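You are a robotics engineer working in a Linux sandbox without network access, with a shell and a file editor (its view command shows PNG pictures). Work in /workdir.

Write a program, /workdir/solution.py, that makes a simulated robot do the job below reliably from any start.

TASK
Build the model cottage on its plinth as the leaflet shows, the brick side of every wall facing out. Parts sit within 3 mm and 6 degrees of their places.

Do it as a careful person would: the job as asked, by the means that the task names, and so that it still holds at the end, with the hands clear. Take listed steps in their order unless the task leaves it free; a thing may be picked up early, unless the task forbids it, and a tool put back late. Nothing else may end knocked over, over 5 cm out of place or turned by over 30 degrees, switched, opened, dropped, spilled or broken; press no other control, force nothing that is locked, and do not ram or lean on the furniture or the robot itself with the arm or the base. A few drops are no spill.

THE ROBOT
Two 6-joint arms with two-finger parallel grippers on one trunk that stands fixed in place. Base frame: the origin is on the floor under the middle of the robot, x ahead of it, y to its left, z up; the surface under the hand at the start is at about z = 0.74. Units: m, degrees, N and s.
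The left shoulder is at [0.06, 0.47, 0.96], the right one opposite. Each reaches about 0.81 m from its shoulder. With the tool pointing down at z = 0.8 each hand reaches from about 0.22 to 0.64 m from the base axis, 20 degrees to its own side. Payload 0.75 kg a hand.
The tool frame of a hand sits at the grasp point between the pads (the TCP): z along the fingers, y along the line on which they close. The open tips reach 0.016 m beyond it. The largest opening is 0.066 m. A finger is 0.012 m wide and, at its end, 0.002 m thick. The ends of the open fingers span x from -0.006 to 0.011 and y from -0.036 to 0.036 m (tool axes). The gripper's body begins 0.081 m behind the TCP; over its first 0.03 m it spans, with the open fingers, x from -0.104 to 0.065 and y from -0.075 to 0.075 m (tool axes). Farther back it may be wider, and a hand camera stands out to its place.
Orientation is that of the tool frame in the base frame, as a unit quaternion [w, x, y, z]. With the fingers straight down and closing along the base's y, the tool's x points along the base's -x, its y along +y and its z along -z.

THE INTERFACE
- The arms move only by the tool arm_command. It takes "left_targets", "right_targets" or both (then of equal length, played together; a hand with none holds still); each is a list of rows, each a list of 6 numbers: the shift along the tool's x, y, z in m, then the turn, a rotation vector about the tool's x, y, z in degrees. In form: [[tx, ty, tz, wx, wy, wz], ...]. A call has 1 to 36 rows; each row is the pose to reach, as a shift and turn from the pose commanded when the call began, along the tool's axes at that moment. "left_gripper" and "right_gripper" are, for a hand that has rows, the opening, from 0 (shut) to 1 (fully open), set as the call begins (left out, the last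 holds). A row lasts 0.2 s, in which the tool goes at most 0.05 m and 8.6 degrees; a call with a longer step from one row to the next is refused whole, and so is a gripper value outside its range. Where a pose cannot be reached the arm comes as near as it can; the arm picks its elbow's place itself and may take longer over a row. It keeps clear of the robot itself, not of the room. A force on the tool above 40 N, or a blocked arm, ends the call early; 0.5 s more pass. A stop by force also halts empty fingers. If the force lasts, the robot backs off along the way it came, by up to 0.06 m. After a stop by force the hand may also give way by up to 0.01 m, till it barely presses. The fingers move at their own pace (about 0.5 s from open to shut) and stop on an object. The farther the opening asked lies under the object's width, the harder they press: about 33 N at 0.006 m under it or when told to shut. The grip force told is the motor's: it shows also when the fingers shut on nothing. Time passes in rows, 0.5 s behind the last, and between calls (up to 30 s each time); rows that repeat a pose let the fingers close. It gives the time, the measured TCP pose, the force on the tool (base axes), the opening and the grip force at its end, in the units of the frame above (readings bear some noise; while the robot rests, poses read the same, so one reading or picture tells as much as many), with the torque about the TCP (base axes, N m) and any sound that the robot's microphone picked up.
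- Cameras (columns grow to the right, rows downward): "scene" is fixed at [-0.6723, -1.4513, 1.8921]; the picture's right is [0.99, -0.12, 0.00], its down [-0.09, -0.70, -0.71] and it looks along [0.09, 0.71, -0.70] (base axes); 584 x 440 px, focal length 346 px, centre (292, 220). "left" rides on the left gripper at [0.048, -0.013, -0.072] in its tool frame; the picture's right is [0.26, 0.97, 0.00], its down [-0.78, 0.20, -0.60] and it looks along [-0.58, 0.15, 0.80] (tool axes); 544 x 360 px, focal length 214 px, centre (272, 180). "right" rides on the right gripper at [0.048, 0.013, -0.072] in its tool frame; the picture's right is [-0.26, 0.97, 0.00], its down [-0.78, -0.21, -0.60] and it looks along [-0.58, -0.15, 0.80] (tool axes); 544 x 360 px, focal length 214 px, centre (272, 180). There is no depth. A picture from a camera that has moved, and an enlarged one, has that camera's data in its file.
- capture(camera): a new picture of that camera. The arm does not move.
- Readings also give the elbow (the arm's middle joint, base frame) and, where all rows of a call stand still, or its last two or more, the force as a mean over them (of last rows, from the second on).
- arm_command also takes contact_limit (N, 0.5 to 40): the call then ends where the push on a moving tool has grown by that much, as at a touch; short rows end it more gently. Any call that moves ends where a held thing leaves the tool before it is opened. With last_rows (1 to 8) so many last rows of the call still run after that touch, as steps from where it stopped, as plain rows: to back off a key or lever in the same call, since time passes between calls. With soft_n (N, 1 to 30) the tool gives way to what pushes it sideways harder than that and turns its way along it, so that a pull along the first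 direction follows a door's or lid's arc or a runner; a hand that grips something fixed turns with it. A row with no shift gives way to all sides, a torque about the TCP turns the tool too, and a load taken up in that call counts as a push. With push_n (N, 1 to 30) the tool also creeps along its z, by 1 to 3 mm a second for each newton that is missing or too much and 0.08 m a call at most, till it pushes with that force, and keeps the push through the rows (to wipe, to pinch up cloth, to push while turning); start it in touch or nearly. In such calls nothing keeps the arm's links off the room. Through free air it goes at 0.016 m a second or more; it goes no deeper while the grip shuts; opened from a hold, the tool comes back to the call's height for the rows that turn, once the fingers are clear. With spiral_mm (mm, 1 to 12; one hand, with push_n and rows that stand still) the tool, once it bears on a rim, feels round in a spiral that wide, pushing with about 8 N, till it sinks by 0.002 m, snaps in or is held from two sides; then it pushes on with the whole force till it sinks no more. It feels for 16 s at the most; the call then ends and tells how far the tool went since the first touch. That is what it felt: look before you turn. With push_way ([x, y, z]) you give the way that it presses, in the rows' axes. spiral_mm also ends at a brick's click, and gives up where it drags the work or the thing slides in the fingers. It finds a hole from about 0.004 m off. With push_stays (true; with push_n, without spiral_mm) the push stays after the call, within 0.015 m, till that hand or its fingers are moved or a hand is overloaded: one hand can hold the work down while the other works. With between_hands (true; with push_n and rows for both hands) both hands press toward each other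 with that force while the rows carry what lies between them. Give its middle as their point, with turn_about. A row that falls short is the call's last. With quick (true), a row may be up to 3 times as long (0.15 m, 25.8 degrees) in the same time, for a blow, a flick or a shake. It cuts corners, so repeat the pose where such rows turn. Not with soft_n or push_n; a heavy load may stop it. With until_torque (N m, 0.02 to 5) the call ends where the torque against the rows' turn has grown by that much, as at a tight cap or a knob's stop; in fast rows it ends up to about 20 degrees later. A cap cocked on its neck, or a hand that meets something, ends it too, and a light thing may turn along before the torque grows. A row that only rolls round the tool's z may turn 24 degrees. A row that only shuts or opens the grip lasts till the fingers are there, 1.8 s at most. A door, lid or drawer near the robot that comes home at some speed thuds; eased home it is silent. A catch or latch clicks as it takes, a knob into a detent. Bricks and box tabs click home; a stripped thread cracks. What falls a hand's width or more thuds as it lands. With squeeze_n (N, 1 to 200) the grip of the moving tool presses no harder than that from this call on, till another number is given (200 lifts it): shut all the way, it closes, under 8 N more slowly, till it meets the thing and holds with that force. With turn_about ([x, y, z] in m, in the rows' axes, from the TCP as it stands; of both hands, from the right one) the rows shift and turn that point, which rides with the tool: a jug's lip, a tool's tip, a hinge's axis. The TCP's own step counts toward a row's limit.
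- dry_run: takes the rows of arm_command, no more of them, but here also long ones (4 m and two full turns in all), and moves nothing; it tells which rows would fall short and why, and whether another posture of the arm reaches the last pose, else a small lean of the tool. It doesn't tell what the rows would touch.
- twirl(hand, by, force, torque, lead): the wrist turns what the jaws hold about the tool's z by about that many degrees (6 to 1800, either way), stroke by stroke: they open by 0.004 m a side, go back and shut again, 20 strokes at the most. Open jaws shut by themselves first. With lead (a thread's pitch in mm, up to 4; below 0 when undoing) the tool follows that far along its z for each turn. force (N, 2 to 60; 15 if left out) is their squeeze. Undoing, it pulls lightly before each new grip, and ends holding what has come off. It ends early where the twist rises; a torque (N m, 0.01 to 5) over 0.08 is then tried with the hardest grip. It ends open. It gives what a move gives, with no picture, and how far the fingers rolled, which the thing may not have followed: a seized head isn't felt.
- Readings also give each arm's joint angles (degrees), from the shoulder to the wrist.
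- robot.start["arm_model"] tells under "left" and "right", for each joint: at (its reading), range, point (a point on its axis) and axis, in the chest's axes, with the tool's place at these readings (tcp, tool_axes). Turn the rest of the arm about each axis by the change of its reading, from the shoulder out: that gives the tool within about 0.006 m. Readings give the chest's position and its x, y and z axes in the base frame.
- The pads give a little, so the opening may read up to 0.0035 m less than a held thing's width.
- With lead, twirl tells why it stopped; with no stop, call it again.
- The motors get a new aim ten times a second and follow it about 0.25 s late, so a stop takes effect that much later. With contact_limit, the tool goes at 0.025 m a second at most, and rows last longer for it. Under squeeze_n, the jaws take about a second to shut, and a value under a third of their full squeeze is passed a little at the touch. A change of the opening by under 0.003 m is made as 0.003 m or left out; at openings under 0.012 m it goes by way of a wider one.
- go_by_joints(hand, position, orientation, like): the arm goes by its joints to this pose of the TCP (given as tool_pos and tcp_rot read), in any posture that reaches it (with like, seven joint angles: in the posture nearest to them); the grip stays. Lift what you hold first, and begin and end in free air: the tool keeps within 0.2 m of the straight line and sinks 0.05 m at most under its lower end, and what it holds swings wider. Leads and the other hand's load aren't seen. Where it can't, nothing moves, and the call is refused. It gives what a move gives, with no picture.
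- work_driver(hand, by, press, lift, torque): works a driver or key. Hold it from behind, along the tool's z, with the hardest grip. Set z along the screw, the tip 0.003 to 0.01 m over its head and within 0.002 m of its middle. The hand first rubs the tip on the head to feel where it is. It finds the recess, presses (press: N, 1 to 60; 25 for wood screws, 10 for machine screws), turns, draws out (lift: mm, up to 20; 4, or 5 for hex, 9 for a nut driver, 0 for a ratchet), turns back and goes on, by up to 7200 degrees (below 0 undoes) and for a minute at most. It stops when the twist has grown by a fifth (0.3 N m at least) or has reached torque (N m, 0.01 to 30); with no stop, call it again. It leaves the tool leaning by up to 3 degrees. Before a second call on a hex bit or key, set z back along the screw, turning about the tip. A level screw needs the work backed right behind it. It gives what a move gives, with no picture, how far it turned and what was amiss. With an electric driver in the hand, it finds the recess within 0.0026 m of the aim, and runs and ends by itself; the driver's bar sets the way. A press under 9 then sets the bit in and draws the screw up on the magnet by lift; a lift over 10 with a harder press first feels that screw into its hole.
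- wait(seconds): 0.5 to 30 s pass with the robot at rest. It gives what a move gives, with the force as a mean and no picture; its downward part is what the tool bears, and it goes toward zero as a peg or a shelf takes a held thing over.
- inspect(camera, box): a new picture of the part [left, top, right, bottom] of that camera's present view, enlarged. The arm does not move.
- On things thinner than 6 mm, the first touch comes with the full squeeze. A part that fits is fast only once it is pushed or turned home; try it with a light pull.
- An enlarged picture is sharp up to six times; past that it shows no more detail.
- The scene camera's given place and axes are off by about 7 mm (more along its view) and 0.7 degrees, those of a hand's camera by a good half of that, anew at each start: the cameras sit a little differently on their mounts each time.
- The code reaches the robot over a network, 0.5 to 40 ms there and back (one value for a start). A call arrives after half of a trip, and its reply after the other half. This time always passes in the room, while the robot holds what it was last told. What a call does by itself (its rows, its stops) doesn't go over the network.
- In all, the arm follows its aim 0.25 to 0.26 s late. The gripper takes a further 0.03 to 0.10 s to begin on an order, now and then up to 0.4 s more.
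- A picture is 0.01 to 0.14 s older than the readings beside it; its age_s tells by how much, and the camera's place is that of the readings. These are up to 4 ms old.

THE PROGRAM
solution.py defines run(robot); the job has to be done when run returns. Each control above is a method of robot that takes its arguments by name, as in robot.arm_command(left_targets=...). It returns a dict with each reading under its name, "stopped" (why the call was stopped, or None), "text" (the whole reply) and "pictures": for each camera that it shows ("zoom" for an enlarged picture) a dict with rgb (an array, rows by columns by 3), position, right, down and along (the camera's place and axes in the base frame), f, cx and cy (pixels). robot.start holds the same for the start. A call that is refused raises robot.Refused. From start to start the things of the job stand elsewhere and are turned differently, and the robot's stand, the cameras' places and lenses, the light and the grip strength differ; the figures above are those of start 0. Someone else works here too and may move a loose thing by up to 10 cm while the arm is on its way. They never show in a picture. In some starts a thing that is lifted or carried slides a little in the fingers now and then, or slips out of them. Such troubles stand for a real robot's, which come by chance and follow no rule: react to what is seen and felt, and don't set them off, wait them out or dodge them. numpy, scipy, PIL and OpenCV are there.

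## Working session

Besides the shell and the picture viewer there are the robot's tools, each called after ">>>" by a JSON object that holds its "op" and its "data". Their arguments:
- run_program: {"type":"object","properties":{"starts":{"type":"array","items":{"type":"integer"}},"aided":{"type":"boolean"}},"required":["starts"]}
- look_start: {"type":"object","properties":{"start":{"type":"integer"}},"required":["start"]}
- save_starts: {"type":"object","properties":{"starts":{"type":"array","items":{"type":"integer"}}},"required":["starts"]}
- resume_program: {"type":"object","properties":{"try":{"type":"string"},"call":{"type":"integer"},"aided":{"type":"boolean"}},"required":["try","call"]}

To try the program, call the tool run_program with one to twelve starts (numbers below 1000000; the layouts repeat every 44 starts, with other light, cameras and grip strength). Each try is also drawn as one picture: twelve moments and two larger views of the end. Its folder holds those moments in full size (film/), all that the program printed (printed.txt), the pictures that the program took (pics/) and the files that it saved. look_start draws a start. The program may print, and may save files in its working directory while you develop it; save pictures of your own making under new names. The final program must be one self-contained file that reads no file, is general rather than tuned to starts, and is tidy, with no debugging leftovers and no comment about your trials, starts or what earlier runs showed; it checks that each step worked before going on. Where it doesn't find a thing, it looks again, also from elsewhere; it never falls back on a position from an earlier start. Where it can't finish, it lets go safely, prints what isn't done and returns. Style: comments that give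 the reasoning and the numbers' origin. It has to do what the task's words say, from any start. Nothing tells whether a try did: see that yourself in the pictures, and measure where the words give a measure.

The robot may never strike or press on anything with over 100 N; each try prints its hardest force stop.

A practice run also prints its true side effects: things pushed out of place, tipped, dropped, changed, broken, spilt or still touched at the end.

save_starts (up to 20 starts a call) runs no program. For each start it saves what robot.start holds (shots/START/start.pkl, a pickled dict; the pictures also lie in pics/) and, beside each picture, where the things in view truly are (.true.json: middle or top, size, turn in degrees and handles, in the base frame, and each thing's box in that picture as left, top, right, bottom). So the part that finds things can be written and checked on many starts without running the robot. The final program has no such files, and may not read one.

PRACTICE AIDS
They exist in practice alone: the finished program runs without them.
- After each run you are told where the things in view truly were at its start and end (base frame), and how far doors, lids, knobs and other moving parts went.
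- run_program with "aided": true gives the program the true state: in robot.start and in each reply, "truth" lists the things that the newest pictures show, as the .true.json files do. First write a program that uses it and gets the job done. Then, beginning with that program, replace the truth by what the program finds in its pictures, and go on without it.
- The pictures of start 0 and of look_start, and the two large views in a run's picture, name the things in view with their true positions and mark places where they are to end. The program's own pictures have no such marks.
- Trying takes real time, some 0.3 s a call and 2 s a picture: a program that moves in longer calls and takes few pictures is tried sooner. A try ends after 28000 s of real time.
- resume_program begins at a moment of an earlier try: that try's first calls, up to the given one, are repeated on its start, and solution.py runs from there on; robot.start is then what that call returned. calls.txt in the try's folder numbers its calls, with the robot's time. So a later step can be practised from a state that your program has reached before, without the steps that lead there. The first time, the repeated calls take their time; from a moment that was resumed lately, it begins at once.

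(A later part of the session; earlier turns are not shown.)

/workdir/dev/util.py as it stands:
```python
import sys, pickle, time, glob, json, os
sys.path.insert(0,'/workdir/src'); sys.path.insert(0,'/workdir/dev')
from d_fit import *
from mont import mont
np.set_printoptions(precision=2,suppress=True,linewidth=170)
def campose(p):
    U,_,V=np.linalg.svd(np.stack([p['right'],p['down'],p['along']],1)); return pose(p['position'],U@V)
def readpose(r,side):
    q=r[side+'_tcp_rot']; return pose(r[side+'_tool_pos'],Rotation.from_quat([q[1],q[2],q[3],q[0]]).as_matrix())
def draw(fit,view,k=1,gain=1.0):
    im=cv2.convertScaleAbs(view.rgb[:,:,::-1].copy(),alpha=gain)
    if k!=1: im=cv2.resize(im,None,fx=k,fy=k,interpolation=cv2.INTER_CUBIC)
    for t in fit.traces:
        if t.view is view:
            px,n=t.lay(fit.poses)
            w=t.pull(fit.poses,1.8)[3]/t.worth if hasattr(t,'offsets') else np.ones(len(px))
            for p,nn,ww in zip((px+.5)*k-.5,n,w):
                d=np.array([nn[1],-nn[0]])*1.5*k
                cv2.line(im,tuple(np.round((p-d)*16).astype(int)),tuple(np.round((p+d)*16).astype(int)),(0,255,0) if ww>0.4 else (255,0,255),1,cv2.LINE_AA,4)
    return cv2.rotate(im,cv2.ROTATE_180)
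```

```bash
cd /workdir; cat src/j_search.py src/m_main.py
```

```text
from j_look import *  # DEV

# ----------------------------------------------------------------------------
# Searching for a part that may lie anywhere and anyhow
# ----------------------------------------------------------------------------
# log(red / green), log(green / blue) and log(brightness) of MATERIALS, less those of the table in
# the same picture: medians over close pictures in many lights. They scatter the more, the stronger they are.
PALETTE = np.array([(0, 0, 0), (0.36, 0.36, -0.45), (0.09, -0.03, -0.22), (0.40, 0.31, -0.32), (0.79, 0.31, -0.9),
                    (0.34, 0.11, -1.1), (0.30, 0.38, -0.36), (0.30, 0.24, -0.58), (0.03, -0.15, -0.6),
                    (0.63, 0.33, -0.45), (-0.33, 0.24, -1.25), (0.15, 0.03, -1.9)])
PALETTE_SPREAD = np.c_[0.035 + 0.16 * np.abs(PALETTE[:, :2]) + 0.05 * (PALETTE[:, 2:] < -1.5), np.full(len(PALETTE), 0.55)]
BLOCK = 2       # pixels are judged in blocks of 2 x 2


def materials_of(shape):
    return np.unique(shape.patches[:, 7]).astype(int)


def colours_of(view):
    log = cv2.resize(view.log, tuple(view.size // BLOCK), interpolation=cv2.INTER_AREA)
    return log.reshape(-1, 3) @ np.array([[1, 0, 1 / 3], [-1, 1, 1 / 3], [0, -1, 1 / 3]])


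def table_colour(views):
    """The table fills much of a wide picture, and is the least red thing in it."""
    colours = [colours_of(view)[view.open[::BLOCK, ::BLOCK].ravel()] for view in views]
    return np.median([np.median(c[c[:, 0] < np.percentile(c[:, 0], 35)], 0) for c in colours], 0)


class Evidence:
    """How much better each material explains each pixel of a view than what is known to be there."""

    def __init__(self, room, view, table):
        self.view, self.camera = view, view.tool @ view.mount
        self.rays, self.size = view.rays(BLOCK).reshape(-1, 3) @ self.camera[:3, :3].T, view.size // BLOCK
        self.free = view.open[::BLOCK, ::BLOCK].ravel()
        self.depth = (TABLE - self.camera[2, 3]) / np.minimum(self.rays[:, 2], -0.1)
        # The table's near edge lies 0.2 m before the middle of the boards; anything may show beyond it.
        self.known = np.zeros((len(self.rays), len(MATERIALS)), np.float32)
        self.known[self.camera[0, 3] + self.rays[:, 0] * self.depth < room.places["outskirts"][0, 3] - 0.18] = 1
        self.known[:, 0] = 1
        off = (((colours_of(view) - table)[:, None] - PALETTE) / PALETTE_SPREAD) ** 2
        self.likely = (1 + off.sum(2) / 4) ** -3.5 / PALETTE_SPREAD.prod(1)      # Student's t
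        self.add(real(room.bodies(())))

    def add(self, bodies):
        for _, shape, T in bodies:
            eye = apply(inv(T), self.camera[:3, 3])
            points = eye + self.rays * self.depth[:, None] @ T[:3, :3]
            near = np.flatnonzero(shape.bounds.entry(eye, points, 0) < 1)
            share = np.min([solid.entry(eye, points[near], 0) for solid in shape.solids], 0)
            self.depth[near] *= share
            self.known[near[share < 1]] = np.isin(np.arange(len(MATERIALS)), materials_of(shape))
        # The borders of known things are unsure by a block, and deep shade may be anywhere.
        known = cv2.dilate(self.known.reshape(*self.size[::-1], -1), np.ones((3, 3), np.uint8)).reshape(self.known.shape)
        known[:, -1] = np.maximum(known[:, -1], 0.3)
        ground = (known * self.likely).max(1, keepdims=True)
        self.odds = np.clip(np.log((self.likely + 1) / (ground + 1)), -3, 3)

    def read(self, points):
        """The blocks that points lie in, and whether these are in sight."""
        pixels, depth = self.view.project(self.camera, points)
        at = ((pixels + 0.5) / BLOCK).astype(int)
        index = np.clip(at[..., 1] * self.size[0] + at[..., 0], 0, len(self.depth) - 1)
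        return index, self.view.inside(pixels, 0) & (depth < self.depth[index] + 4 * MM) & self.free[index]

    def score(self, patches, T):
        """For each pose of a part: the odds summed over what would be seen of it (square centimetres)."""
        turn = np.swapaxes(T[:, :3, :3], 1, 2)
        points = patches[:, :3] @ turn + T[:, None, :3, 3]
        facing = ((patches[:, 3:6] @ turn) * unit(self.camera[:3, 3] - T[:, None, :3, 3])).sum(2)
        index, seen = self.read(points)
        return (self.odds[index, patches[:, 7].astype(int)] * seen * np.maximum(facing, 0)) @ patches[:, 6] * 1e4


def lookalikes(shape):
    """The turns about its middle that leave a part's bulk as it is; the first is none."""
    size = np.ptp(shape.corners, axis=0)
    turns = [R for R in Rotation.create_group("O").as_matrix().round() if np.allclose(np.abs(R @ size), size, rtol=0.15)]
    turns.sort(key=lambda R: -np.trace(R))
    return pose(shape.middle - np.array(turns) @ shape.middle, turns)


def colour_score(evidence, shape, T):
    patches = shape.patches[::max(1, len(shape.patches) // 100)].copy()
    patches[:, 6] *= shape.patches[:, 6].sum() / patches[:, 6].sum()
    return sum(e.score(patches, T) for e in evidence)


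def climb(evidence, shape, T, steps, flips=0.3):
    """Improves each of some poses by trial and error, a share of the trials being lookalikes;
    none sinks into the table."""
    centre, twins = pose(shape.middle), lookalikes(shape)
    for step in steps:
        tries = T[:, None] @ twins[RANDOM.integers(len(twins), size=(len(T), 12)) * (RANDOM.random((len(T), 12)) < flips)]
        change = RANDOM.normal(size=(len(T), 12, 6)) * spread(20, 7) * step * RANDOM.random((len(T), 12, 1))
        tries = np.concatenate([T[:, None], nudged(tries @ centre, change) @ inv(centre)], 1)
        lowest = (tries[..., 2, :3] @ shape.corners.T).min(-1) + tries[..., 2, 3]
        tries[..., 2, 3] += np.maximum(TABLE - lowest, 0)
        scores = colour_score(evidence, shape, tries.reshape(-1, 4, 4)).reshape(len(T), -1)
        T = tries[np.arange(len(T)), scores.argmax(1)]
    return T, scores.max(1)


def unlike(shape, T, scores, gap, count):
    """The best of some poses whose corners lie more than `gap` from those of any better one."""
    corners, chosen = shape.bounds.corners @ np.swapaxes(T[:, :3, :3], 1, 2) + T[:, None, :3, 3], []
    distance = np.full(len(T), np.inf)
    while len(chosen) < count and distance.max() > gap:
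        chosen.append(np.where(distance > gap, scores, -np.inf).argmax())
        distance = np.minimum(distance, np.linalg.norm(corners[:, :, None] - corners[chosen[-1]], axis=3).min(2).mean(1))
    return T[chosen], scores[chosen]


def proposals(evidence, shape, area):
    """Poses in an area where the colours speak for a part, best first, and their scores."""
    spots, odds = grid(*area, TABLE + np.arange(0.005, 0.12, 0.008), 0.007), 0
    for e in evidence:
        index, seen = e.read(spots)
        odds = odds + e.odds[:, materials_of(shape)].max(1)[index] * seen
    spots = spots[np.argsort(-odds)[RANDOM.integers(700, size=6000)]]
    T = pose(spots, Rotation.from_quat(RANDOM.normal(size=(6000, 4))).as_matrix()) @ pose(-shape.middle)
    scores = colour_score(evidence, shape, T)
    for gap, count, steps in ((0.012, 200, (1.5, 1.5, 1, 1)), (0.01, 50, (1, 1, 0.7, 0.7, 0.5, 0.5)),
                              (0.008, 10, np.geomspace(0.6, 0.15, 15))):
        T, scores = climb(evidence, shape, unlike(shape, T, scores, gap, count)[0], steps)
    return unlike(shape, T, scores, 0.008, 4)


def tour(room, side, postures):
    """Takes an arm to each of some postures that it can get to, the nearest first."""
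    postures = list(postures)
    while postures:
        if room.visit(side, postures.pop(int(np.argmin(np.abs(postures - room.arms[side].q).max(1))))):
            yield room.arms[side]


def gather(room, points, count, scope=None, taken=()):
    """Pictures of `scope` from so many places that, with the views `taken`, see each of some points from unlike sides."""
    free = [side for side in SIDES if side not in room.held]
    options = [room.viewpoints(side, points, (0.22, 0.5), room.bodies(()), (25, 90), margin=0.025) for side in free]
    sides = np.repeat(free, [len(Q) for Q, _, _ in options])
    Q, cameras, seen = (np.concatenate(each) for each in zip(*options))
    sights = cameras[:, None, :3, 3] - points
    worth = seen / np.linalg.norm(sights, axis=2) * np.exp(-0.2 * strain(Q))[:, None]
    sights, novelty, times, chosen = unit(sights), np.ones(seen.shape), np.zeros(len(points)), []
    for view in taken:
        novelty = np.minimum(novelty, np.linalg.norm(sights - unit((view.tool @ view.mount)[:3, 3] - points), axis=2) / (45 * DEG))
    for _ in range(min(count, len(Q))):
        k = (worth * novelty / (1 + times)).sum(1).argmax()
        novelty = np.where(seen[k], np.minimum(novelty, np.linalg.norm(sights - sights[k], axis=2) / (45 * DEG)), novelty)
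        times, chosen = times + seen[k], chosen + [k]
    views = []
    for side in SIDES:
        if side in sides[chosen]:
            room.visit(OTHER[side], HOME[OTHER[side]])
            views += [arm.picture(points if scope is None else scope).kept()
                      for arm in tour(room, side, Q[chosen][sides[chosen] == side])]
    if not views:
        raise Trouble("no place to look from")
    return views


def align(room, views, point):
    """Corrects the poses that pictures were taken from by the known things in them."""
    near = [name for name in neighbours(room, point, (), 0.25, 5) if name not in BASES]
    fit = measure(room, views, "plinth", BASE_SLACK, [name for name in BASES[1:] if name in room.places] + near)
    adopt(room, fit, "plinth")
    for view in views:
        view.tool, view.slack = fit.poses[view.frame], HAND_SLACK / 3
    return views


def likeliest(room, views, evidence, name, guesses):
    """Of some poses that differ in which way round a part is, the one that its edges and colours
    speak for the most, and its lead over the next; None if its edges are not there at all."""
    shape, found = SHAPES[kind_of(name)], []
    guesses, scores = climb(evidence, shape, guesses, np.geomspace(0.5, 0.15, 8), flips=0)
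    for T in guesses[np.argsort(-scores)[:4]]:
        trial = room.imagined()
        put(trial, name, T)
        fit = measure(trial, views, name, spread(3, 2.5))
        support, colour = fit.support(name)[0], colour_score(evidence, shape, fit.poses[name][None])[0]
        found.append((support + 0.2 * colour / max(scores.max(), 1e-9), colour, fit))
        if len(found) == 1 and support < 0.8 * SEEN:
            break
    found.sort(key=lambda f: -f[0])
    rating, colour, fit = found[0]
    support, count = fit.support(name)
    note("  likeliest", name, fit.poses[name][:3, 3], count, [f"{f[2].support(name)[0]:.2f}/{f[1]:.0f}" for f in found])  # DEV
    note_views(fit)  # DEV
    if support > SEEN and count >= 30 and colour > 0:
        return fit.poses[name], rating - max([f[0] for f in found[1:]], default=0)
    return None, 0


def confirm(room, name, T, turns, table):
    """Takes close pictures of a find from three sides, and from more while they leave open which
    way round it is; the part's pose, or None."""
    views, trial = [], room.imagined()
    for _ in range(2):
        put(trial, name, T)
        views += gather(trial, skin(trial, name, count=60)[0], 3, surround(trial, name, 0.025), views)
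        T, lead = likeliest(room, views, [Evidence(room, view, table) for view in views], name, T @ turns)
        if T is None or lead > 2 * LEAD or len(part_of(name).turns) > 1:
            break
    return T


def search(room, names, middle, reach, hints):
    """Looks for some like parts within `reach` of a spot on the table, first upright at the poses
    `hints`. Tells whether all have been found."""
    shape, views = SHAPES[kind_of(names[0])], []
    area, twins = middle[:2, None] + [-reach, reach], lookalikes(shape)

    def missing():
        return [name for name in names if name not in room.places]

    def identify(guess, turns):
        name = missing()[0]
        T = likeliest(room, views, evidence, name, guess @ turns)[0]
        T = None if T is None else confirm(room, name, T, turns, table)
        if T is not None:
            put(room, name, T)
            for each in evidence:
                each.add([(name, shape, T)])
        return T is not None

    def unlike_any(T, spots):
        return all(np.linalg.norm(apply(T, shape.middle) - spot) > 0.012 for spot in spots)

    for count in (6, 4):
        points = grid(*area, TABLE + 0.03, reach / 5.5)
        views += align(room, gather(room, points, count, taken=views), points.mean(0))
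        table, misses = table_colour(views), []
        evidence = [Evidence(room, view, table) for view in views]
        for T in hints:
            if (missing() and unlike_any(T, [middle_of(room, name) for name in NAMES if name in room.places])
                    and colour_score(evidence, shape, T @ twins).max() > 0):
                identify(T, twins[twins[:, 2, 2] > 0.9])
        while missing() and len(misses) < 3:
            fresh = [T for T in proposals(evidence, shape, area)[0] if unlike_any(T, misses)]
            if not fresh:
                break
            if not identify(fresh[0], twins):
                misses.append(apply(fresh[0], shape.middle))
        if not missing():
            return True
    return False
from l_build import *  # DEV

# ----------------------------------------------------------------------------
# The job, and getting over troubles
# ----------------------------------------------------------------------------


def draw_back(room):
    """Takes the hands out of whatever they are close to: empty fingers backward, a load straight up."""
    for side in sorted(SIDES, key=lambda side: side in room.held):
        arm = room.arms[side]
        for _ in range(4):
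            if room.gaps(side, arm.q[None], room.bodies([OTHER[side]]), load=room.load(side))[0] > 0.015:
                break
            with contextlib.suppress(Trouble):
                room.feel(side, shifted(arm.tool, 0.03 * EZ) if side in room.held else arm.tool @ pose(-0.03 * EZ))


def remeasure_grip(room, side):
    """Shows a held part to the other hand, high over the kit. It may have swung about the pads,
    or have been taken for a lookalike."""
    name, grasp = room.held[side]
    if not any(room.visit(side, q, 0.03) for q in meeting_postures(side)[:5]):
        return
    views, T, shape = [], room.pose_of(name), room.shapes[name]
    scope = apply(T, shape.middle) + box_corners(*[(-shape.bounds.radius, shape.bounds.radius)] * 3)
    for _ in range(3):
        eyes = [(view.tool @ view.mount)[:3, 3] for view in views]
        watch(room, OTHER[side], [(*skin(room, name), 1.0)], room.bodies([side]), eyes)
        views.append(room.arms[OTHER[side]].picture(scope).kept())
    views.append(room.arms[side].picture(scope))
    swings = [pose(PAD, rot(EY * angle * DEG)) @ pose(-PAD) for angle in range(-90, 91, 15)]
    guesses = [room.arms[side].tool @ swing @ grasp for swing in swings] + list(T @ lookalikes(shape)[1:])
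    fit = recognise(room, views, name, 2 * GRIP_SLACK, (), guesses)
    if fit:
        adopt(room, fit, name)


def set_down(room, side):
    """Lowers a held part on to a free spot of the table, on its broadest side that the hand allows, and lets go."""
    name, grasp = room.held[side]
    shape, n, others = room.shapes[name], 3000, room.bodies(())
    turns = Rotation.create_group("O").as_matrix()[RANDOM.integers(24, size=n)]
    T = pose(RANDOM.uniform((0.26, -0.6, 0), (0.6, 0.6, 0), (n, 3)), about(2, RANDOM.uniform(0, 7, n)) @ turns)
    heights = T[:, 2, :3] @ shape.corners.T
    T[:, 2, 3] = TABLE - heights.min(1)
    tools = T @ inv(grasp)
    costs = approach_costs(room, side, tools, others, part_of(name).width)[0] + 30 * np.ptp(heights, axis=1)
    free = clearance(solids_of([(name, shape, T)]), solids_of(real(others)), 0.03) > 0.02
    on_table = T[:, 0, 3] > room.places["outskirts"][0, 3] - 0.18 + shape.bounds.radius
    for k in cheapest(np.where(free & on_table, costs, np.inf), 20):
        above = inverse(side, shifted(tools[k], 0.04 * EZ))
        if allowed(above) and room.visit(side, above):
            room.feel(side, shifted(tools[k], -3 * MM * EZ))
            let_go(room, side)
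            return
    raise Trouble(f"there is no place to put the {name} down")


def recover(room):
    """After a trouble nothing is taken on trust."""
    draw_back(room)
    for side in list(room.held):
        remeasure_grip(room, side)
    review(room, BASES)


def make_way(room, names):
    """For when no series of grasps takes any of some like parts to the next site."""
    for side in list(room.held):
        return set_down(room, side)
    for name in names:
        T = room.places[name]
        if judge(room, name, T, 2):     # walled in a little off its place, or seen badly: it has to do
            room.doubtful[name] = T
            return None
    raise Trouble(f"no arm can both take the {names[0]} and build it in")


def work(room):
    """Goes on from wherever things stand, till the cottage is built and has been looked over."""
    for _ in range(3 * len(NAMES)):
        find_lost(room)
        steps = [[name for name in names if name not in room.built] for names, _ in STEPS]
        names = next((names for names in steps if names), None)
        if not names:
            review(room, ["plinth"])
            if len(room.built) == len(NAMES):
                return
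            continue
        checkpoint(room, "before " + names[0])  # DEV
        for side in [side for side in room.held if room.held[side][0] not in names]:
            set_down(room, side)
        sites = free_sites(room, names[0])
        chosen = plan(room, names, sites)
        if chosen:
            build(room, *chosen, sites[0])
            room.setbacks = 0
        else:
            make_way(room, names)


def finish(room):
    """Leaves the hands empty and clear, and says how far the job has got."""
    for side in list(room.held):
        with contextlib.suppress(Trouble, room.robot.Refused):
            draw_back(room)
            set_down(room, side)
    with contextlib.suppress(Trouble, room.robot.Refused):
        draw_back(room)
        room.go_home()
    missing = [name for name in NAMES if name not in room.built]
    print("Not built in: " + ", ".join(missing) + "." if missing else "The cottage is built.")
    if room.doubtful:
        print("Not seen to sit right: " + ", ".join(room.doubtful) + ".")


def run(robot):
    room = Room(robot)
    room = dev_start(robot, globals())  # DEV
    for attempt in range(20):
        try:
            if attempt and "leaflet" in room.places:
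                recover(room)
            survey(room)
            work(room)
            break
        except (Trouble, robot.Refused) as trouble:
            print(f"Trouble: {trouble}.")
            note("TROUBLE", trouble); checkpoint(room, "trouble")  # DEV
            room.setbacks += 1
            if room.setbacks > 5:
                break
    finish(room)
```

```bash
cd /workdir; cat src/k_survey.py src/l_build.py
```

```text
from j_search import *  # DEV

# ----------------------------------------------------------------------------
# Getting to know the arms' errors and where things are, and finding them again after a trouble
# ----------------------------------------------------------------------------
AHEAD = upright(0.46, 0, PLINTH_TOP)        # the middle of what both arms reach


@contextlib.contextmanager
def keeping_high(room):
    """While things may lie where they are not known to, the hands stay over them all."""
    if "plinth" in room.places:
        room.go_home()
    room.shapes["unknown"], room.places["unknown"] = UNKNOWN, np.eye(4)
    try:
        yield
    finally:
        del room.places["unknown"]


def calibrate_arms(room):
    """The plinth serves as the target: each hand sights it from about eight unlike postures."""
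    plinth, sightings = AHEAD, []
    top = level((-0.11, 0.11), (-0.09, 0.09), 0)

    def sight(arm, enlarge):
        nonlocal plinth
        view = arm.picture(apply(plinth, top * enlarge))
        fits = [sight_plinth(view, plinth, spread(3, 15))]
        if fits[0].support("plinth")[0] < 0.62:
            fits += [sight_plinth(view, guess, spread(5, 25)) for guess in plinth_guesses(view)]
        fit = max(fits, key=lambda f: f.support("plinth")[0])
        support, count = fit.support("plinth")
        note("sight", arm.side, len(fits), round(support, 2), count)  # DEV
        if support > 0.58 and count > 100:      # wrong fits stay under 0.5
            seen = inv(view.tool @ view.mount) @ fit.poses["plinth"]
            sightings.append((arm.side, arm.reading, seen, fit.cov))
            plinth = plinth if len(sightings) > 1 else upright(*fit.poses["plinth"][:2, 3], PLINTH_TOP, yaw_of(fit.poses["plinth"]))
            plinth, misfits = calibrate(room.arms, sightings, plinth)
            note("   ", plinth[:3, 3], yaw_of(plinth) / DEG, misfits.round(1))  # DEV

    room.go_home()
    for side in SIDES:
        def count():
            return sum(s[0] == side for s in sightings)

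        for _ in range(6):      # steep, wide views until it is found
            if not count():
                aim = plinth[:3, 3] + RANDOM.normal(size=3) * (0.03, 0.06, 0) * (not sightings)
                Q, _, seen = room.viewpoints(side, aim + grid((-0.15, 0.15), (-0.2, 0.2), 0, 0.05), (0.34, 0.44),
                                             room.bodies([OTHER[side]]), (55, 90))
                for arm in tour(room, side, Q[cheapest(0.1 * strain(Q) - seen.mean(1), 1)]):
                    sight(arm, 4)
        for _ in range(3):
            if 0 < count() < 7:
                Q, _, seen = room.viewpoints(side, apply(plinth, np.r_[0.8 * top, [0 * EZ]]), (0.25, 0.42),
                                             room.bodies([OTHER[side]]), (30, 90), 400, 0.03)
                Q, chosen = Q[seen.sum(1) >= 4], [s[1] + room.arms[side].offsets for s in sightings if s[0] == side]
                while len(chosen) < 8:
                    chosen.append(Q[np.linalg.norm((Q[:, None] - chosen) * [2, 2, 2, 1, 1.5, 0.6], axis=2).min(1).argmax()])
                for arm in tour(room, side, chosen[count():]):
                    sight(arm, 1.4 if count() < 2 else 1)
        room.go(side, HOME[side])
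        if count() < 5:
            raise Trouble(f"the plinth is not found by the {side} camera")
    put(room, "plinth", plinth)


def fit_board(room, views, board, middle):
    """Tries the best unlike guesses for a board with the parts in its racks, and tells whether one fits."""
    racked, tried = [name for name in RACKS[board] if room.bases.get(name) == board or name in room.lost], []
    for T in matches(views, board_template(board), [(*middle, TABLE + 0.008)], np.arange(0, 360, 3) * DEG, 0):
        if len(tried) < 4 and all(apart(T, G)[0] > 0.03 or apart(T, G)[1] > 15 * DEG for G in tried):
            tried.append(T)
            trial = room.imagined()
            put(trial, board, shifted(T, -0.008 * EZ))
            for name in racked:
                put(trial, name, trial.places[board] @ RACKS[board][name], board)
            fit = measure(trial, views, board, spread((0.05, 0.05, 2), (5, 5, 0.2)), [*racked, "plinth"])
            support = np.mean([fit.support(name)[0] for name in (board, *racked)])
            note(board, round(support, 2), fit.poses[board][:3, 3])  # DEV
            if support > SEEN:
                room.__dict__.update(trial.__dict__)
                adopt(room, fit, board)
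                return True
    return False


def find_board(room, board):
    """The boards lie at the two sides of the plinth; the one with the walls is looked for on the left first."""
    for way in np.array([1, -1, 1, -1]) * (1 if board == "wall board" else -1):
        middle = room.places["plinth"][:2, 3] + (0, 0.28 * way)
        views = gather(room, np.r_[middle, TABLE] + grid((-0.18, 0.18), (-0.18, 0.18), 0.01, 0.045), 3)
        if fit_board(room, views, board, middle):
            return
    raise Trouble(f"the {board} is not found")


def find_leaflet(room):
    """The leaflet stands 0.2 m behind the middle of the kit, and leaves the hands little room there."""
    guesses = [room.places["outskirts"] @ upright(0.2, y, 0, -90 * DEG) for y in (0, -0.03, 0.03, -0.06, 0.06)]
    trial = room.imagined()
    put(trial, "leaflet", guesses[0])
    views = gather(trial, apply(guesses[0], SHAPES["leaflet"].edges[::3, 0] + (0, -0.01, 0.01)), 3, surround(trial, "leaflet", 0.07))
    fit = recognise(trial, views, "leaflet", spread((0.5, 0.3, 2), (12, 8, 1)), BASES, guesses)
    if not fit:
        raise Trouble("the leaflet is not found")
    put(room, "leaflet", fit.poses["leaflet"])


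def survey(room):
    """Finds what is not known yet of the arms' errors and the things that carry or bound the work."""
    if all(name in room.places for name in (*BASES, "leaflet")):
        return
    with keeping_high(room):
        if "plinth" not in room.places:
            calibrate_arms(room)
        for board in RACKS:
            if board not in room.places:
                find_board(room, board)
        if "leaflet" not in room.places:
            room.shapes["outskirts"] = OUTSKIRTS
            room.places["outskirts"] = pose(np.mean([room.places[board][:3, 3] for board in RACKS], 0))
            find_leaflet(room)


def free_sites(room, name):
    """The places on the plinth that are left for a part."""
    names, sites = next(step for step in STEPS if name in step[0])
    return [site for site in sites if all(apart(site, room.built[n])[0] > MM for n in names if n in room.built)]


def seat_of(room, name, T, sites, limit):
    """The one of some sites that a part at pose T sits at, within a share of the 3 mm and 6 degrees
    that are allowed; or None."""
    part = part_of(name)
    for site in (site @ turn for site in sites for turn in part.turns):
        off = inv(room.places["plinth"] @ site) @ T
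        distance = np.linalg.norm(apply(off, part.shape.middle) - part.shape.middle)
        angle = np.arccos(min(off[2, 2], 1)) if len(part.turns) > 4 else apart(np.eye(4), off)[1]
        if distance < limit * 3 * MM and angle < limit * 6 * DEG:
            return site
    return None


def judge(room, name, T, limit):
    """Counts a part at pose T as built if it sits at a site that is left for it; else as lying where it does."""
    base = room.bases.get(name)
    take_away(room, name)
    site = seat_of(room, name, T, free_sites(room, name), limit)
    note("judge", name, site is not None, min((change_to(room.places["plinth"] @ s @ t, T) / spread(1, 1) for s in free_sites(room, name) for t in part_of(name).turns), key=np.linalg.norm))  # DEV
    if site is None:
        put(room, name, T, base)
    else:
        put(room, name, room.places["plinth"] @ site, "plinth")
        room.built[name] = site
    return site is not None


def find_lost(room):
    """Searches for every part whose place is not known: where it was last, then round each base."""
    for names, _ in STEPS:
        names = [name for name in names if name in room.lost]
        if not names:
            continue
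        sites = free_sites(room, names[0])
        racks = [room.places[board] @ T for board in RACKS for name, T in RACKS[board].items() if kind_of(name) == kind_of(names[0])]
        racks = racks or [room.places["wall board"] @ site(x, y, 0, 26) for x, y in PIER_RACK]
        hints = racks + [room.places["plinth"] @ T for T in sites if room.lost[names[0]] is not None]
        # Piers that have fallen out of their rack lie up to 0.2 m from its middle.
        areas = [(T[:3, 3], 0.16) for T in map(room.lost.get, names) if T is not None] or [(np.mean(racks, 0)[:3, 3], 0.22)]
        with keeping_high(room):
            if not any(search(room, names, *area, hints) for area in areas + [(room.places[base][:3, 3], 0.25) for base in BASES]):
                raise Trouble(f"the {next(name for name in names if name in room.lost)} is not found")
        for name in names:
            judge(room, name, room.places[name], 0.75)


def recheck(room, name, base, views):
    """Whether a part is still where it was. If the general views speak against that, close ones decide."""
    def pose_in(fit):
        return room.places[base] @ inv(fit.poses[base]) @ fit.poses[name]

    fit = measure(room, views, name, LOOSE_SLACK, [base])
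    note_fit(room, fit, name)  # DEV
    support, count = fit.support(name)
    if count < 40:      # hidden, and so out of harm's way
        return
    if support < SEEN or name in room.built and seat_of(room, name, pose_in(fit), [room.built[name]], 0.8) is None:
        views = gather(room, skin(room, name, count=60)[0], 3, surround(room, name, 0.04))
        landmarks = dict.fromkeys([base] + neighbours(room, middle_of(room, name), [name]))
        fit = recognise(room, views, name, LOOSE_SLACK, landmarks)
    if fit:
        judge(room, name, pose_in(fit), 0.9 if name in room.built else 0.75)
    else:
        lose(room, name)


def review(room, bases):
    """Looks whether the parts on and round some bases are still where they were."""
    with keeping_high(room):
        for base in bases:
            names = [name for name in NAMES if name in room.places and base == room.bases.get(name, min(
                BASES, key=lambda b: np.linalg.norm(middle_of(room, b) - middle_of(room, name))))]
            views = gather(room, np.concatenate([skin(room, name, count=20)[0] for name in (base, *names)]), 4,
                           np.concatenate([surround(room, name) for name in (base, *names)]))
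            fit = recognise(room, views, base, BASE_SLACK, [name for name in names if name in room.bases])
            if not fit:
                raise Trouble(f"the {base} is not where it was")
            adopt(room, fit, base)
            for view in views:
                view.tool, view.slack = fit.poses[view.frame], HAND_SLACK / 3
            for name in names:
                if name not in room.doubtful:
                    recheck(room, name, base, views)
from k_survey import *  # DEV

# ----------------------------------------------------------------------------
# Taking, handing over and building in
# ----------------------------------------------------------------------------


def close_on(room, side, name, grasp, sides, slack, landmarks=()):
    """From before a thing: measures it, goes to it and shuts the fingers."""
    arm, width = room.arms[side], part_of(name).width
    for _ in range(3):
        if not look(room, sides, name, slack, landmarks):
            raise Trouble(f"the {name} is not where it was")
        tool = room.pose_of(name) @ grasp
        distance, angle = apart(arm.tool, tool @ BACK)
        if distance < 9 * MM and angle < 5 * DEG:
            break
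        room.slide(side, tool @ BACK)
    for _ in range(2):      # a short correction scatters more than a new approach does
        room.slide(side, tool @ pose(0.55 * BACK[:3, 3]))
        room.feel(side, tool, stride=0.008)
        note("close", name, change_to(tool, arm.tool) / spread(1, 1), arm.force)  # DEV
        if apart(arm.tool, tool)[0] < 3 * MM:
            break
    else:
        raise Trouble(f"the {side} hand met something on its way to the {name}")
    opening = arm.width
    arm.grip(0)
    if not -3.5 * MM < arm.width - width < 1.5 * MM:     # the pads give by up to 3.5 mm
        found = arm.width
        arm.grip(opening)
        raise Trouble(f"the {side} hand shut to {found / MM:.1f} mm, which is not the {name}")
    room.held[side], room.widths[side] = (name, inv(grasp)), arm.width


def pick(room, name, side, grasp):
    arm, tool, lift = room.arms[side], room.places[name] @ grasp, lift_height(room, name)
    arm.grip(approach_costs(room, side, tool[None], room.bodies((), [name]), part_of(name).width)[1][0])
    room.go(side, inverse(side, tool @ BACK))
    close_on(room, side, name, grasp, [side], LOOSE_SLACK, neighbours(room, middle_of(room, name), [name]))
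    take_away(room, name)
    if room.feel(side, shifted(arm.tool, EZ * lift)):
        raise Trouble(f"the {name} is caught")
    note("lifted", name, arm.width, arm.force)  # DEV


def hand_over(room, name, giver, take):
    taker, opening = OTHER[giver], part_of(name).width + TIGHT + 3 * MM
    posture = meeting(room, name, giver, inv(room.held[giver][1]), take)
    if posture is None:
        raise Trouble(f"the hands cannot meet with the {name}")
    room.go(giver, posture)
    room.arms[taker].grip(opening)
    room.go(taker, inverse(taker, room.pose_of(name) @ take @ BACK))
    close_on(room, taker, name, take, SIDES, GRIP_SLACK)
    note("both hold", room.arms[giver].force, room.arms[taker].force)  # DEV
    room.arms[giver].grip(opening)
    del room.held[giver]
    room.slide(giver, room.arms[giver].tool @ BACK)
    room.check_load(taker)


def let_go(room, side, base=None):
    """Opens the fingers as far as there is room, and draws them back."""
    arm, name = room.arms[side], room.held[side][0]
    T = room.pose_of(name)
    arm.grip(approach_costs(room, side, arm.tool[None], room.bodies((), [name]), part_of(name).width)[1][0])
    del room.held[side]
    put(room, name, T, base)
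    room.slide(side, arm.tool @ BACK, touching=True)


class Insertion:
    """Builds in the part that a hand holds, while the other hand's camera watches. Heights count from its seat."""

    def __init__(self, room, side, site):
        self.room, self.side, self.arm, self.site = room, side, room.arms[side], site
        self.name = room.held[side][0]
        self.part = part_of(self.name)
        # Walls slide between two piers, roof and pot over the stack. These guides stand loosely,
        # so the part is aimed at their tops as they are seen.
        kind = "stack" if self.name in ("roof", "pot") else "pier" if self.part.entry > 0.05 else None
        self.guides = sorted((n for n in room.built if kind_of(n) == kind), key=lambda n: apart(room.built[n], site)[0])[:2]
        self.lean = np.zeros(3)
        self.hover = self.part.entry + HOVER

    def target(self, height):
        return shifted(self.room.places["plinth"] @ self.site, EZ * height + self.lean)

    def tool(self, height):
        return self.target(height) @ inv(self.room.held[self.side][1])

    def miss(self, height, points):
        """How far the part is from where it should be at that height, at points near it."""
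        return apply(self.room.pose_of(self.name) @ inv(self.target(height)), points) - points

    def mouths(self):
        """Where the part first meets what it goes into."""
        tops = [top_of(self.room, guide, self.room.places[guide]) for guide in self.guides]
        return np.array(tops or [self.target(0)[:3, 3]])

    def placing(self):
        """The cost, the best way round and the height to let go at, for the part as it is held."""
        room = self.room
        return [x[0] for x in place_costs(room, self.name, room.places["plinth"] @ self.site, self.side, inv(room.held[self.side][1])[None])]

    def twins(self, T):
        """Only its grooves tell which way round a pier is, so that is asked again at each close look."""
        return T @ pose(R=QUARTERS) if "pier" in self.name else T[None]

    def sight(self, move, guesses=(None,)):
        room, short = self.room, self.placing()[2]
        way = inverse(self.side, np.array([self.tool(self.hover), self.tool(self.part.entry), self.tool(short), self.tool(short) @ BACK]))
        way = [("unknown", shape, T) for q in way if np.isfinite(q).all()
               for _, shape, T in room.links(self.side, q, self.part.width + ROOMY)]
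        fit = observe(room, self.side, self.name, GRIP_SLACK, self.guides, self.mouths().mean(0), way, move, guesses)
        if not fit:
            raise Trouble(f"the {self.name} is not seen in the hand")
        if self.guides:
            back = room.places["plinth"] @ inv(fit.poses["plinth"])
            self.lean = (np.mean([top_of(room, n, back @ fit.poses[n]) for n in self.guides], 0) - self.mouths().mean(0)) * [1, 1, 0]

    def line_up(self):
        """Brings the part to just over its place. The joints stick and slip, the more so on a
        short way; so where the readings are off, it comes down anew from higher up."""
        height = self.part.entry + 4 * MM
        for attempt in range(5):
            if attempt or np.abs(self.miss(self.hover, self.mouths())[:, :2]).max() > 2 * MM:
                self.room.slide(self.side, self.tool(self.hover + 6 * MM))
            self.room.slide(self.side, self.tool(height))
            note("  line up", self.miss(height, self.mouths()).ravel() / MM)  # DEV
            if np.abs(self.miss(height, self.mouths())[:, :2]).max() < (0.7 + 0.15 * attempt) * MM:
                break

    def press(self, height, jiggles):
        """Whether the hand goes down to that height. The arm is soft: each millimetre that it
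        falls short presses with one or two newtons."""
        room, arm = self.room, self.arm
        room.feel(self.side, self.tool(height))
        for size in (*jiggles, None):
            note("  press", size, round(height / MM), change_to(self.tool(height), arm.tool) / spread(1, 1), arm.force)  # DEV
            if arm.tool[2, 3] - self.tool(height)[2, 3] < 2.5 * MM:
                return True
            if size:
                arm.jiggle(room.line(self.side, [self.tool(height)])[-1], size)
                room.check_load(self.side)
        return False

    def enter(self, height):
        """Whether the part gets in. A tenon is pushed along its own axis; a broad part that rests
        on one of its guides swings in the fingers instead, which only the cameras tell."""
        self.line_up()
        if not self.guides:
            return self.press(height, (1, 2))
        if not (self.press(height + 3.5 * MM, ()) and self.press(height, ())):
            return False
        self.sight(move=False)
        note("  entered", self.miss(height, self.mouths()).ravel() / MM)  # DEV
        return np.linalg.norm(self.miss(height, self.mouths() + self.lean), axis=1).max() < 4.5 * MM

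    def run(self):
        room, side, name, inside = self.room, self.side, self.name, self.part.entry - 9 * MM
        for attempt in range(9):
            cost, turn, _ = self.placing()
            if not np.isfinite(cost):
                raise Trouble(f"the {name} has shifted in the hand")
            self.site = self.site @ turn
            if apart(self.arm.tool, self.tool(self.hover))[0] > 0.025 or apart(self.arm.tool, self.tool(self.hover))[1] > 12 * DEG:
                room.go(side, inverse(side, self.tool(self.hover)))
            elif attempt:
                room.slide(side, self.tool(self.hover))
            self.sight(attempt % 3 == 0, self.twins(room.pose_of(name)))
            distance, angle = apart(room.pose_of(name), self.target(self.hover))
            note("hover", name, "lean", self.lean / MM, change_to(self.target(self.hover), room.pose_of(name)) / spread(1, 1))  # DEV
            # The arm's errors change with its posture, so a long correction is looked at again.
            if distance < 9 * MM and angle < 3 * DEG and np.isfinite(self.placing()[0]):
                if self.enter(inside):
                    return self.seat(inside)
                room.slide(side, shifted(self.arm.tool, EZ * (self.tool(self.hover) - self.arm.tool)[2, 3]), touching=True)
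        raise Trouble(f"the {name} does not go into its place")

    def seat(self, inside):
        """Takes the part down from just inside its place, lets go and looks how it sits. The stack is not pressed on."""
        room, name, short = self.room, self.name, self.placing()[2]
        for height in np.arange(short - 0.5 * MM, inside - 2 * MM, 0.022)[::-1]:
            if not self.press(height, () if "stack" in self.guides else (1, 2)):
                break
        note("seat", short, change_to(self.tool(short), self.arm.tool) / spread(1, 1), self.arm.force)  # DEV
        left = room.pose_of(name)[2, 3] - self.target(0)[2, 3]
        let_go(room, self.side, "plinth")
        # A part that was let go short of its seat may have stuck anywhere on its way down.
        room.places[name] = self.target(0)
        guesses = [T for height in np.arange(0, max(left, 0) + 4 * MM, 6 * MM) for T in self.twins(self.target(height))]
        if not observe(room, self.side, name, spread(2, 1.5), (), middle_of(room, name), move=False, guesses=guesses):
            raise Trouble(f"the {name} is not seen in its place")
        if not judge(room, name, room.places[name], 0.75):
            raise Trouble(f"the {name} does not sit right")


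def build(room, name, series, site):
    """Takes a part through a series of grasps to its site."""
    note("plan", name, [(s, (apply(g, PAD) / MM).round(), g[:3, 2]) for s, g in series])  # DEV
    if not room.held:
        pick(room, name, *series[0])
    for (giver, _), (_, take) in zip(series, series[1:]):
        hand_over(room, name, giver, take)
    checkpoint(room, "holding " + name)  # DEV
    Insertion(room, series[-1][0], site).run()
```

```bash
cd /workdir; cat dev/devlog.py; cat dev/r1.py dev/s1.py dev/cp.py; sed -n 1,200p runs/028_start4/log.txt | grep -v '^    ' | cut -c1-200 | head -70
```

```text
"""development logging"""
import os, time, pickle, numpy as np, cv2
np.set_printoptions(precision=2,suppress=True,linewidth=200,legacy='1.25')
COUNT=[0]; T0=time.time()
def note(*a):
    with open('log.txt','a') as f: print(f'[{time.time()-T0:4.0f} {time.process_time():4.0f}]',*a,file=f)
def note_fit(room,fit,name):
    from util import draw, change_to, spread
    COUNT[0]+=1; k=COUNT[0]
    note(f'  fit{k}',name,[(str(v.frame)[0],round(fit.support(name,v.frame)[0],2),fit.support(name,v.frame)[1]) for v in fit.views],
         {n[:7]:round(fit.support(n)[0],2) for n in fit.traced if n!=name},'moved',change_to(room.pose_of(name),fit.poses[name])/spread(1,1))
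    os.makedirs('fits',exist_ok=True)
    cv2.imwrite(f'fits/{k:03d}.jpg',np.hstack([draw(fit,v,gain=1.3) if v.rgb.shape[:2]==(360,544) else cv2.resize(draw(fit,v,gain=1.3),(544,360)) for v in fit.views]))
def note_move(arm,path,touching,stopped):
    from util import change_to, spread
    from e_kinematics import forward
    with open('moves.txt','a') as f:
        print(f'[{time.time()-T0:4.0f}]',arm.side[0],len(path),'T' if touching else '-',change_to(forward(arm.side,path[-1]),forward(arm.side,arm.q))/spread(1,1),arm.force,round(arm.width*1000,1),stopped or '',file=f)
class Counted:
    """counts the calls, for checkpoints"""
    def __init__(s,robot,n=0): s.__dict__.update(robot=robot,n=n)
    def __getattr__(s,k):
        v=getattr(s.robot,k)
        if k in('start','Refused'): return v
        def call(**kw):
            s.n+=1; r=v(**kw)
            if r.get('stopped') or 'heard' in r['text'] or 'ound' in r['text']: note('REPLY',s.n,[l for l in r['text'].split('\n') if not l.startswith(('left','right','chest','t:'))])
            return r
        return call
def checkpoint(room,label):
    if not isinstance(room.robot,Counted): return
    if time.process_time()>1000: raise SystemExit('too long')
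    os.makedirs('cp',exist_ok=True); note('checkpoint',room.robot.n,label)
    d={k:v for k,v in room.__dict__.items() if k not in('robot','arms','shapes')}
    pickle.dump((d,{s:{k:v for k,v in a.__dict__.items() if k!='robot'} for s,a in room.arms.items()},list(room.shapes)),open(f'cp/{room.robot.n}.pkl','wb'))
def restore(robot,path,G):
    d,arms,names=pickle.load(open(path,'rb')); room=G['Room'].__new__(G['Room']); room.doubtful={}; room.__dict__.update(d); room.robot=robot; room.arms={}
    for n,T in room.places.items():
        U,_,V=np.linalg.svd(T[:3,:3]); T[:3,:3]=U@V
    for s,a in arms.items():
        room.arms[s]=arm=G['Arm'].__new__(G['Arm']); arm.__dict__.update(a); arm.robot=robot
    room.shapes={n:G['SURROUNDINGS'] if n=='surroundings' else G['OUTSKIRTS'] if n=='outskirts' else G['SHAPES'][G['kind_of'](n)] for n in names if n!='unknown'}
    return room
def note_views(fit):
    from util import draw
    from mont import mont
    if time.process_time()>1100: raise SystemExit('too long')
    COUNT[0]+=1; os.makedirs('fits',exist_ok=True); note('  views',COUNT[0])
    mont([draw(fit,v,gain=1.2) for v in fit.views],3,f'fits/{COUNT[0]:03d}.jpg')
def dev_start(robot,G):
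    if not robot.start.get('t'): return G['Room'](Counted(robot))
    path=open('/workdir/dev/resume.txt').read().strip()
    return restore(Counted(robot,int(path.split('/')[-1][:-4])),path,G)
from cp import *
from util import *
import json
from PIL import Image
def pic(path):
    d=json.load(open(path+'.json')); d['rgb']=np.array(Image.open(path+'.png').convert('RGB')); return d
def find(run,k):
    im=cv2.imread(f'/workdir/runs/{run}/fits/{k:03d}.jpg'); out=[]
    files=sorted(glob.glob(f'/workdir/runs/{run}/pics/*_zoom.png'))
    small=[cv2.resize(cv2.rotate(cv2.convertScaleAbs(cv2.imread(f),alpha=1.3),cv2.ROTATE_180),(34,22),interpolation=cv2.INTER_AREA).astype(float) for f in files]
    for x in range(0,im.shape[1],544):
        s=cv2.resize(im[:,x:x+544],(34,22),interpolation=cv2.INTER_AREA).astype(float)
        out.append(files[int(np.argmin([np.abs(s-t).mean() for t in small]))][:-4])
    return out
def view_of(room,side,path,width):
    p=pic(path); arm=room.arms[side]
    T=camera_of(p)@inv(arm.told_mount); arm.reading=inverse(side,T); arm.bias=np.eye(4); arm.width=width*MM
    return View(p,side,forward(side,arm.q),arm.mount,hand_shape(side,width))
if __name__=='__main__':
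    room=load_cp('/workdir/runs/026_start13/cp/253.pkl',13)
    f=find('026_start13',54); print(f)
    view=view_of(room,'left',f[0],41)
    print(room.bases, neighbours(room, middle_of(room,'pier 2'),['pier 2']))
    for k in range(8):
        fit=measure(room,[view],'pier 2',LOOSE_SLACK,neighbours(room, middle_of(room,'pier 2'),['pier 2']))
        print(round(fit.merit(),3),[np.round(fit.support(n),2) for n in fit.traced],change_to(room.places['pier 2'],fit.poses['pier 2'])/spread(1,1),change_to(view.tool,fit.poses['left'])/spread(1,1))
from r1 import *
def side_of(room,path):
    p=pic(path); return 'left' if 'left' in json.dumps({k:v for k,v in p.items() if k!='rgb'}) else 'right'
def kept(room,path,width=66):
    return view_of(room,side_of(room,path),path,width).kept()
from mock import *
import m_main
from m_main import *
def load_cp(path,start=0):
    room=restore(Mock(start%44),path,vars(m_main))
    for side,arm in room.arms.items():
        def follow(path,stride=.03,touching=False,arm=arm,**kw):
            arm.reading=np.array(path[-1])-arm.offsets; arm.guess_aim()
        arm.follow=follow
    return room
[  23    4] sight left 7 0.73 490
[  23    4]     [0.44 0.01 0.77] -95.01478404707301 [0.1]
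[  33    7] sight left 7 0.75 600
[  33    7]     [0.44 0.   0.77] -95.9505510319695 [0.4 0.4]
[  38    7] sight left 1 0.74 600
[  38    8]     [ 0.44 -0.    0.77] -96.50491249835379 [0.7 0.6 0.8]
[  43    8] sight left 1 0.76 600
[  43    8]     [ 0.44 -0.    0.77] -96.44656731376917 [0.7 0.8 0.8 0.2]
[  49    8] sight left 1 0.76 600
[  50    8]     [ 0.44 -0.    0.77] -96.01783717168769 [0.5 0.9 1.2 0.2 0.5]
[  53    8] sight left 1 0.77 600
[  53    8]     [ 0.44 -0.    0.77] -95.92889945194808 [0.5 0.9 1.2 0.3 0.4 0.4]
[  59    9] sight left 1 0.76 600
[  60    9]     [ 0.44 -0.    0.77] -95.94351994824285 [0.5 0.9 1.1 0.2 0.6 0.5 0.7]
[  62    9] sight left 1 0.72 600
[  63    9]     [ 0.44 -0.    0.77] -95.9845894772731 [0.6 0.9 1.3 0.2 0.4 0.4 0.8 1. ]
[  75   12] sight right 7 0.73 383
[  75   12]     [0.44 0.   0.77] -95.45601316985027 [0.6 0.9 1.3 0.2 0.4 0.4 0.8 1.  0.2]
[  81   12] sight right 1 0.75 600
[  81   12]     [0.44 0.   0.77] -95.53760688442482 [0.6 0.9 1.3 0.2 0.4 0.4 0.8 1.  1.  0.3]
[  84   12] sight right 1 0.77 600
[  85   13]     [0.44 0.   0.77] -95.37717456361366 [0.6 0.9 1.3 0.2 0.4 0.4 0.8 1.  1.1 0.3 0.4]
[  90   13] sight right 1 0.76 600
[  91   13]     [0.44 0.   0.77] -95.48517298502438 [0.6 0.9 1.3 0.2 0.4 0.4 0.9 1.  1.2 0.6 0.5 0.6]
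[  93   13] sight right 1 0.76 600
[  93   13]     [0.44 0.   0.77] -95.46079957033407 [0.6 0.9 1.3 0.2 0.4 0.4 0.9 1.  1.3 0.7 0.3 0.6 0.8]
[ 100   13] sight right 1 0.77 600
[ 101   14]     [0.44 0.   0.77] -95.47566455386665 [0.6 0.9 1.3 0.2 0.4 0.4 0.9 1.  1.3 0.7 0.3 0.6 0.8 0.5]
[ 105   14] sight right 1 0.7 600
[ 105   14]     [0.44 0.   0.77] -95.47460387233714 [0.6 0.9 1.3 0.2 0.4 0.4 0.9 1.  1.3 0.8 0.3 0.5 0.8 0.7 1.6]
[ 110   14] sight right 1 0.79 600
[ 110   14]     [0.44 0.   0.77] -95.46077487415755 [0.6 0.9 1.3 0.2 0.4 0.3 0.9 1.  1.2 0.8 0.4 0.5 0.9 0.7 1.6 0.5]
[ 140   21] wall board 0.72 [0.41 0.28 0.74]
[ 184   29] roof board 0.7 [ 0.41 -0.27  0.74]
[ 233   42]   fit1 leaflet [('1', 0.84, 118), ('1', 0.82, 107), ('1', 0.9, 130)] {'plinth': 0.72, 'wall bo': 0.7, 'roof bo': 0.86} moved [ 0.12  0.17  0.54  3.2  25.27  1.69]
[ 353   58]   likeliest pier 1 [0.37 0.2  0.77] 811 ['0.74/115', '0.62/73', '0.67/41', '0.56/32']
[ 353   58]   views 2
[ 400   63]   likeliest pier 1 [0.37 0.2  0.77] 416 ['0.76/47', '0.70/20', '0.62/8', '0.58/-1']
[ 400   63]   views 3
[ 477   83]   likeliest pier 2 [0.43 0.16 0.76] 1032 ['0.69/145', '0.59/86', '0.58/76', '0.55/56']
[ 477   83]   views 4
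[ 551   95]   likeliest pier 2 [0.43 0.16 0.76] 624 ['0.68/56', '0.52/31', '0.56/7', '0.54/9']
[ 551   95]   views 5
[ 613  112]   likeliest pier 3 [0.29 0.12 0.75] 797 ['0.69/135', '0.65/70', '0.61/82', '0.57/104']
[ 613  112]   views 6
[ 682  120]   likeliest pier 3 [0.29 0.12 0.75] 478 ['0.74/98', '0.64/78', '0.63/59', '0.54/15']
[ 682  120]   views 7
[ 740  137]   likeliest pier 4 [0.37 0.38 0.76] 84 ['0.60/13', '0.61/7', '0.62/2', '0.60/-56']
[ 740  137]   views 8
[ 791  142]   likeliest pier 4 [0.37 0.38 0.76] 118 ['0.70/10', '0.66/14', '0.74/-15', '0.75/-21']
[ 791  142]   views 9
[ 828  154]   likeliest pier 4 [0.36 0.38 0.75] 293 ['0.72/23', '0.65/5', '0.65/-25', '0.64/-45']
[ 828  154]   views 10
[ 828  154] judge pier 1 False [ -0.27   0.09   6.53 -49.41 128.38   1.08]
[ 828  154] judge pier 2 False [ 38.02 -67.91  69.41   3.19  92.14  -2.49]
[ 828  154] judge pier 3 False [  54.53  -79.03   57.04 -129.18   52.21  -11.19]
[ 828  154] judge pier 4 False [ 88.08  -6.13   6.04 -60.05 315.75 -15.01]
[ 828  154] checkpoint 114 before door
[ 829  154] plan door [('right', array([ 0.,  0., 47.]), array([-0.26,  0.  , -0.97]))]
[ 840  155]   fit11 door [('r', 0.73, 64)] {'lamp po': 0.48, 'roof bo': 0.71} moved [ 0.03  0.51 -0.23  0.8   0.62 -0.04]
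[ 843  155] close door [ 0.06  0.24  0.16 -1.08 -1.36 -1.46] [ 0.9 -0.2  1.2]
[ 846  155] lifted door 0.0039 [-1.   0.5 -4.3]
[ 846  155] checkpoint 121 holding door
[ 861  156]   fit12 door [('r', 0.68, 56), ('l', 0.74, 81)] {'plinth': 0.78} moved [ 0.19  0.07 -1.53  0.04  0.39  3.  ]
[ 861  156]    doubt 0.45 lead 0.67
[ 861  156] hover door lean [0. 0. 0.] [ 0.08 -0.21 -1.5   0.59  0.43  3.39]
[ 863  156]   line up [-0.03  0.43 -0.65]
[ 865  156]   press 1 1 [ 0.29 -0.18 -0.12  1.45  0.54  7.71] [-0.7 -2.3 12.1]
[ 873  156]   press 2 1 [ 0.12  0.09 -0.34  0.88  0.38 -1.3 ] [ 4.9  4.2 10. ]
[ 873  156] seat 0.0 [ 0.12  0.09 -0.34  0.88  0.38 -0.3 ] [ 4.9  4.2 10. ]
```

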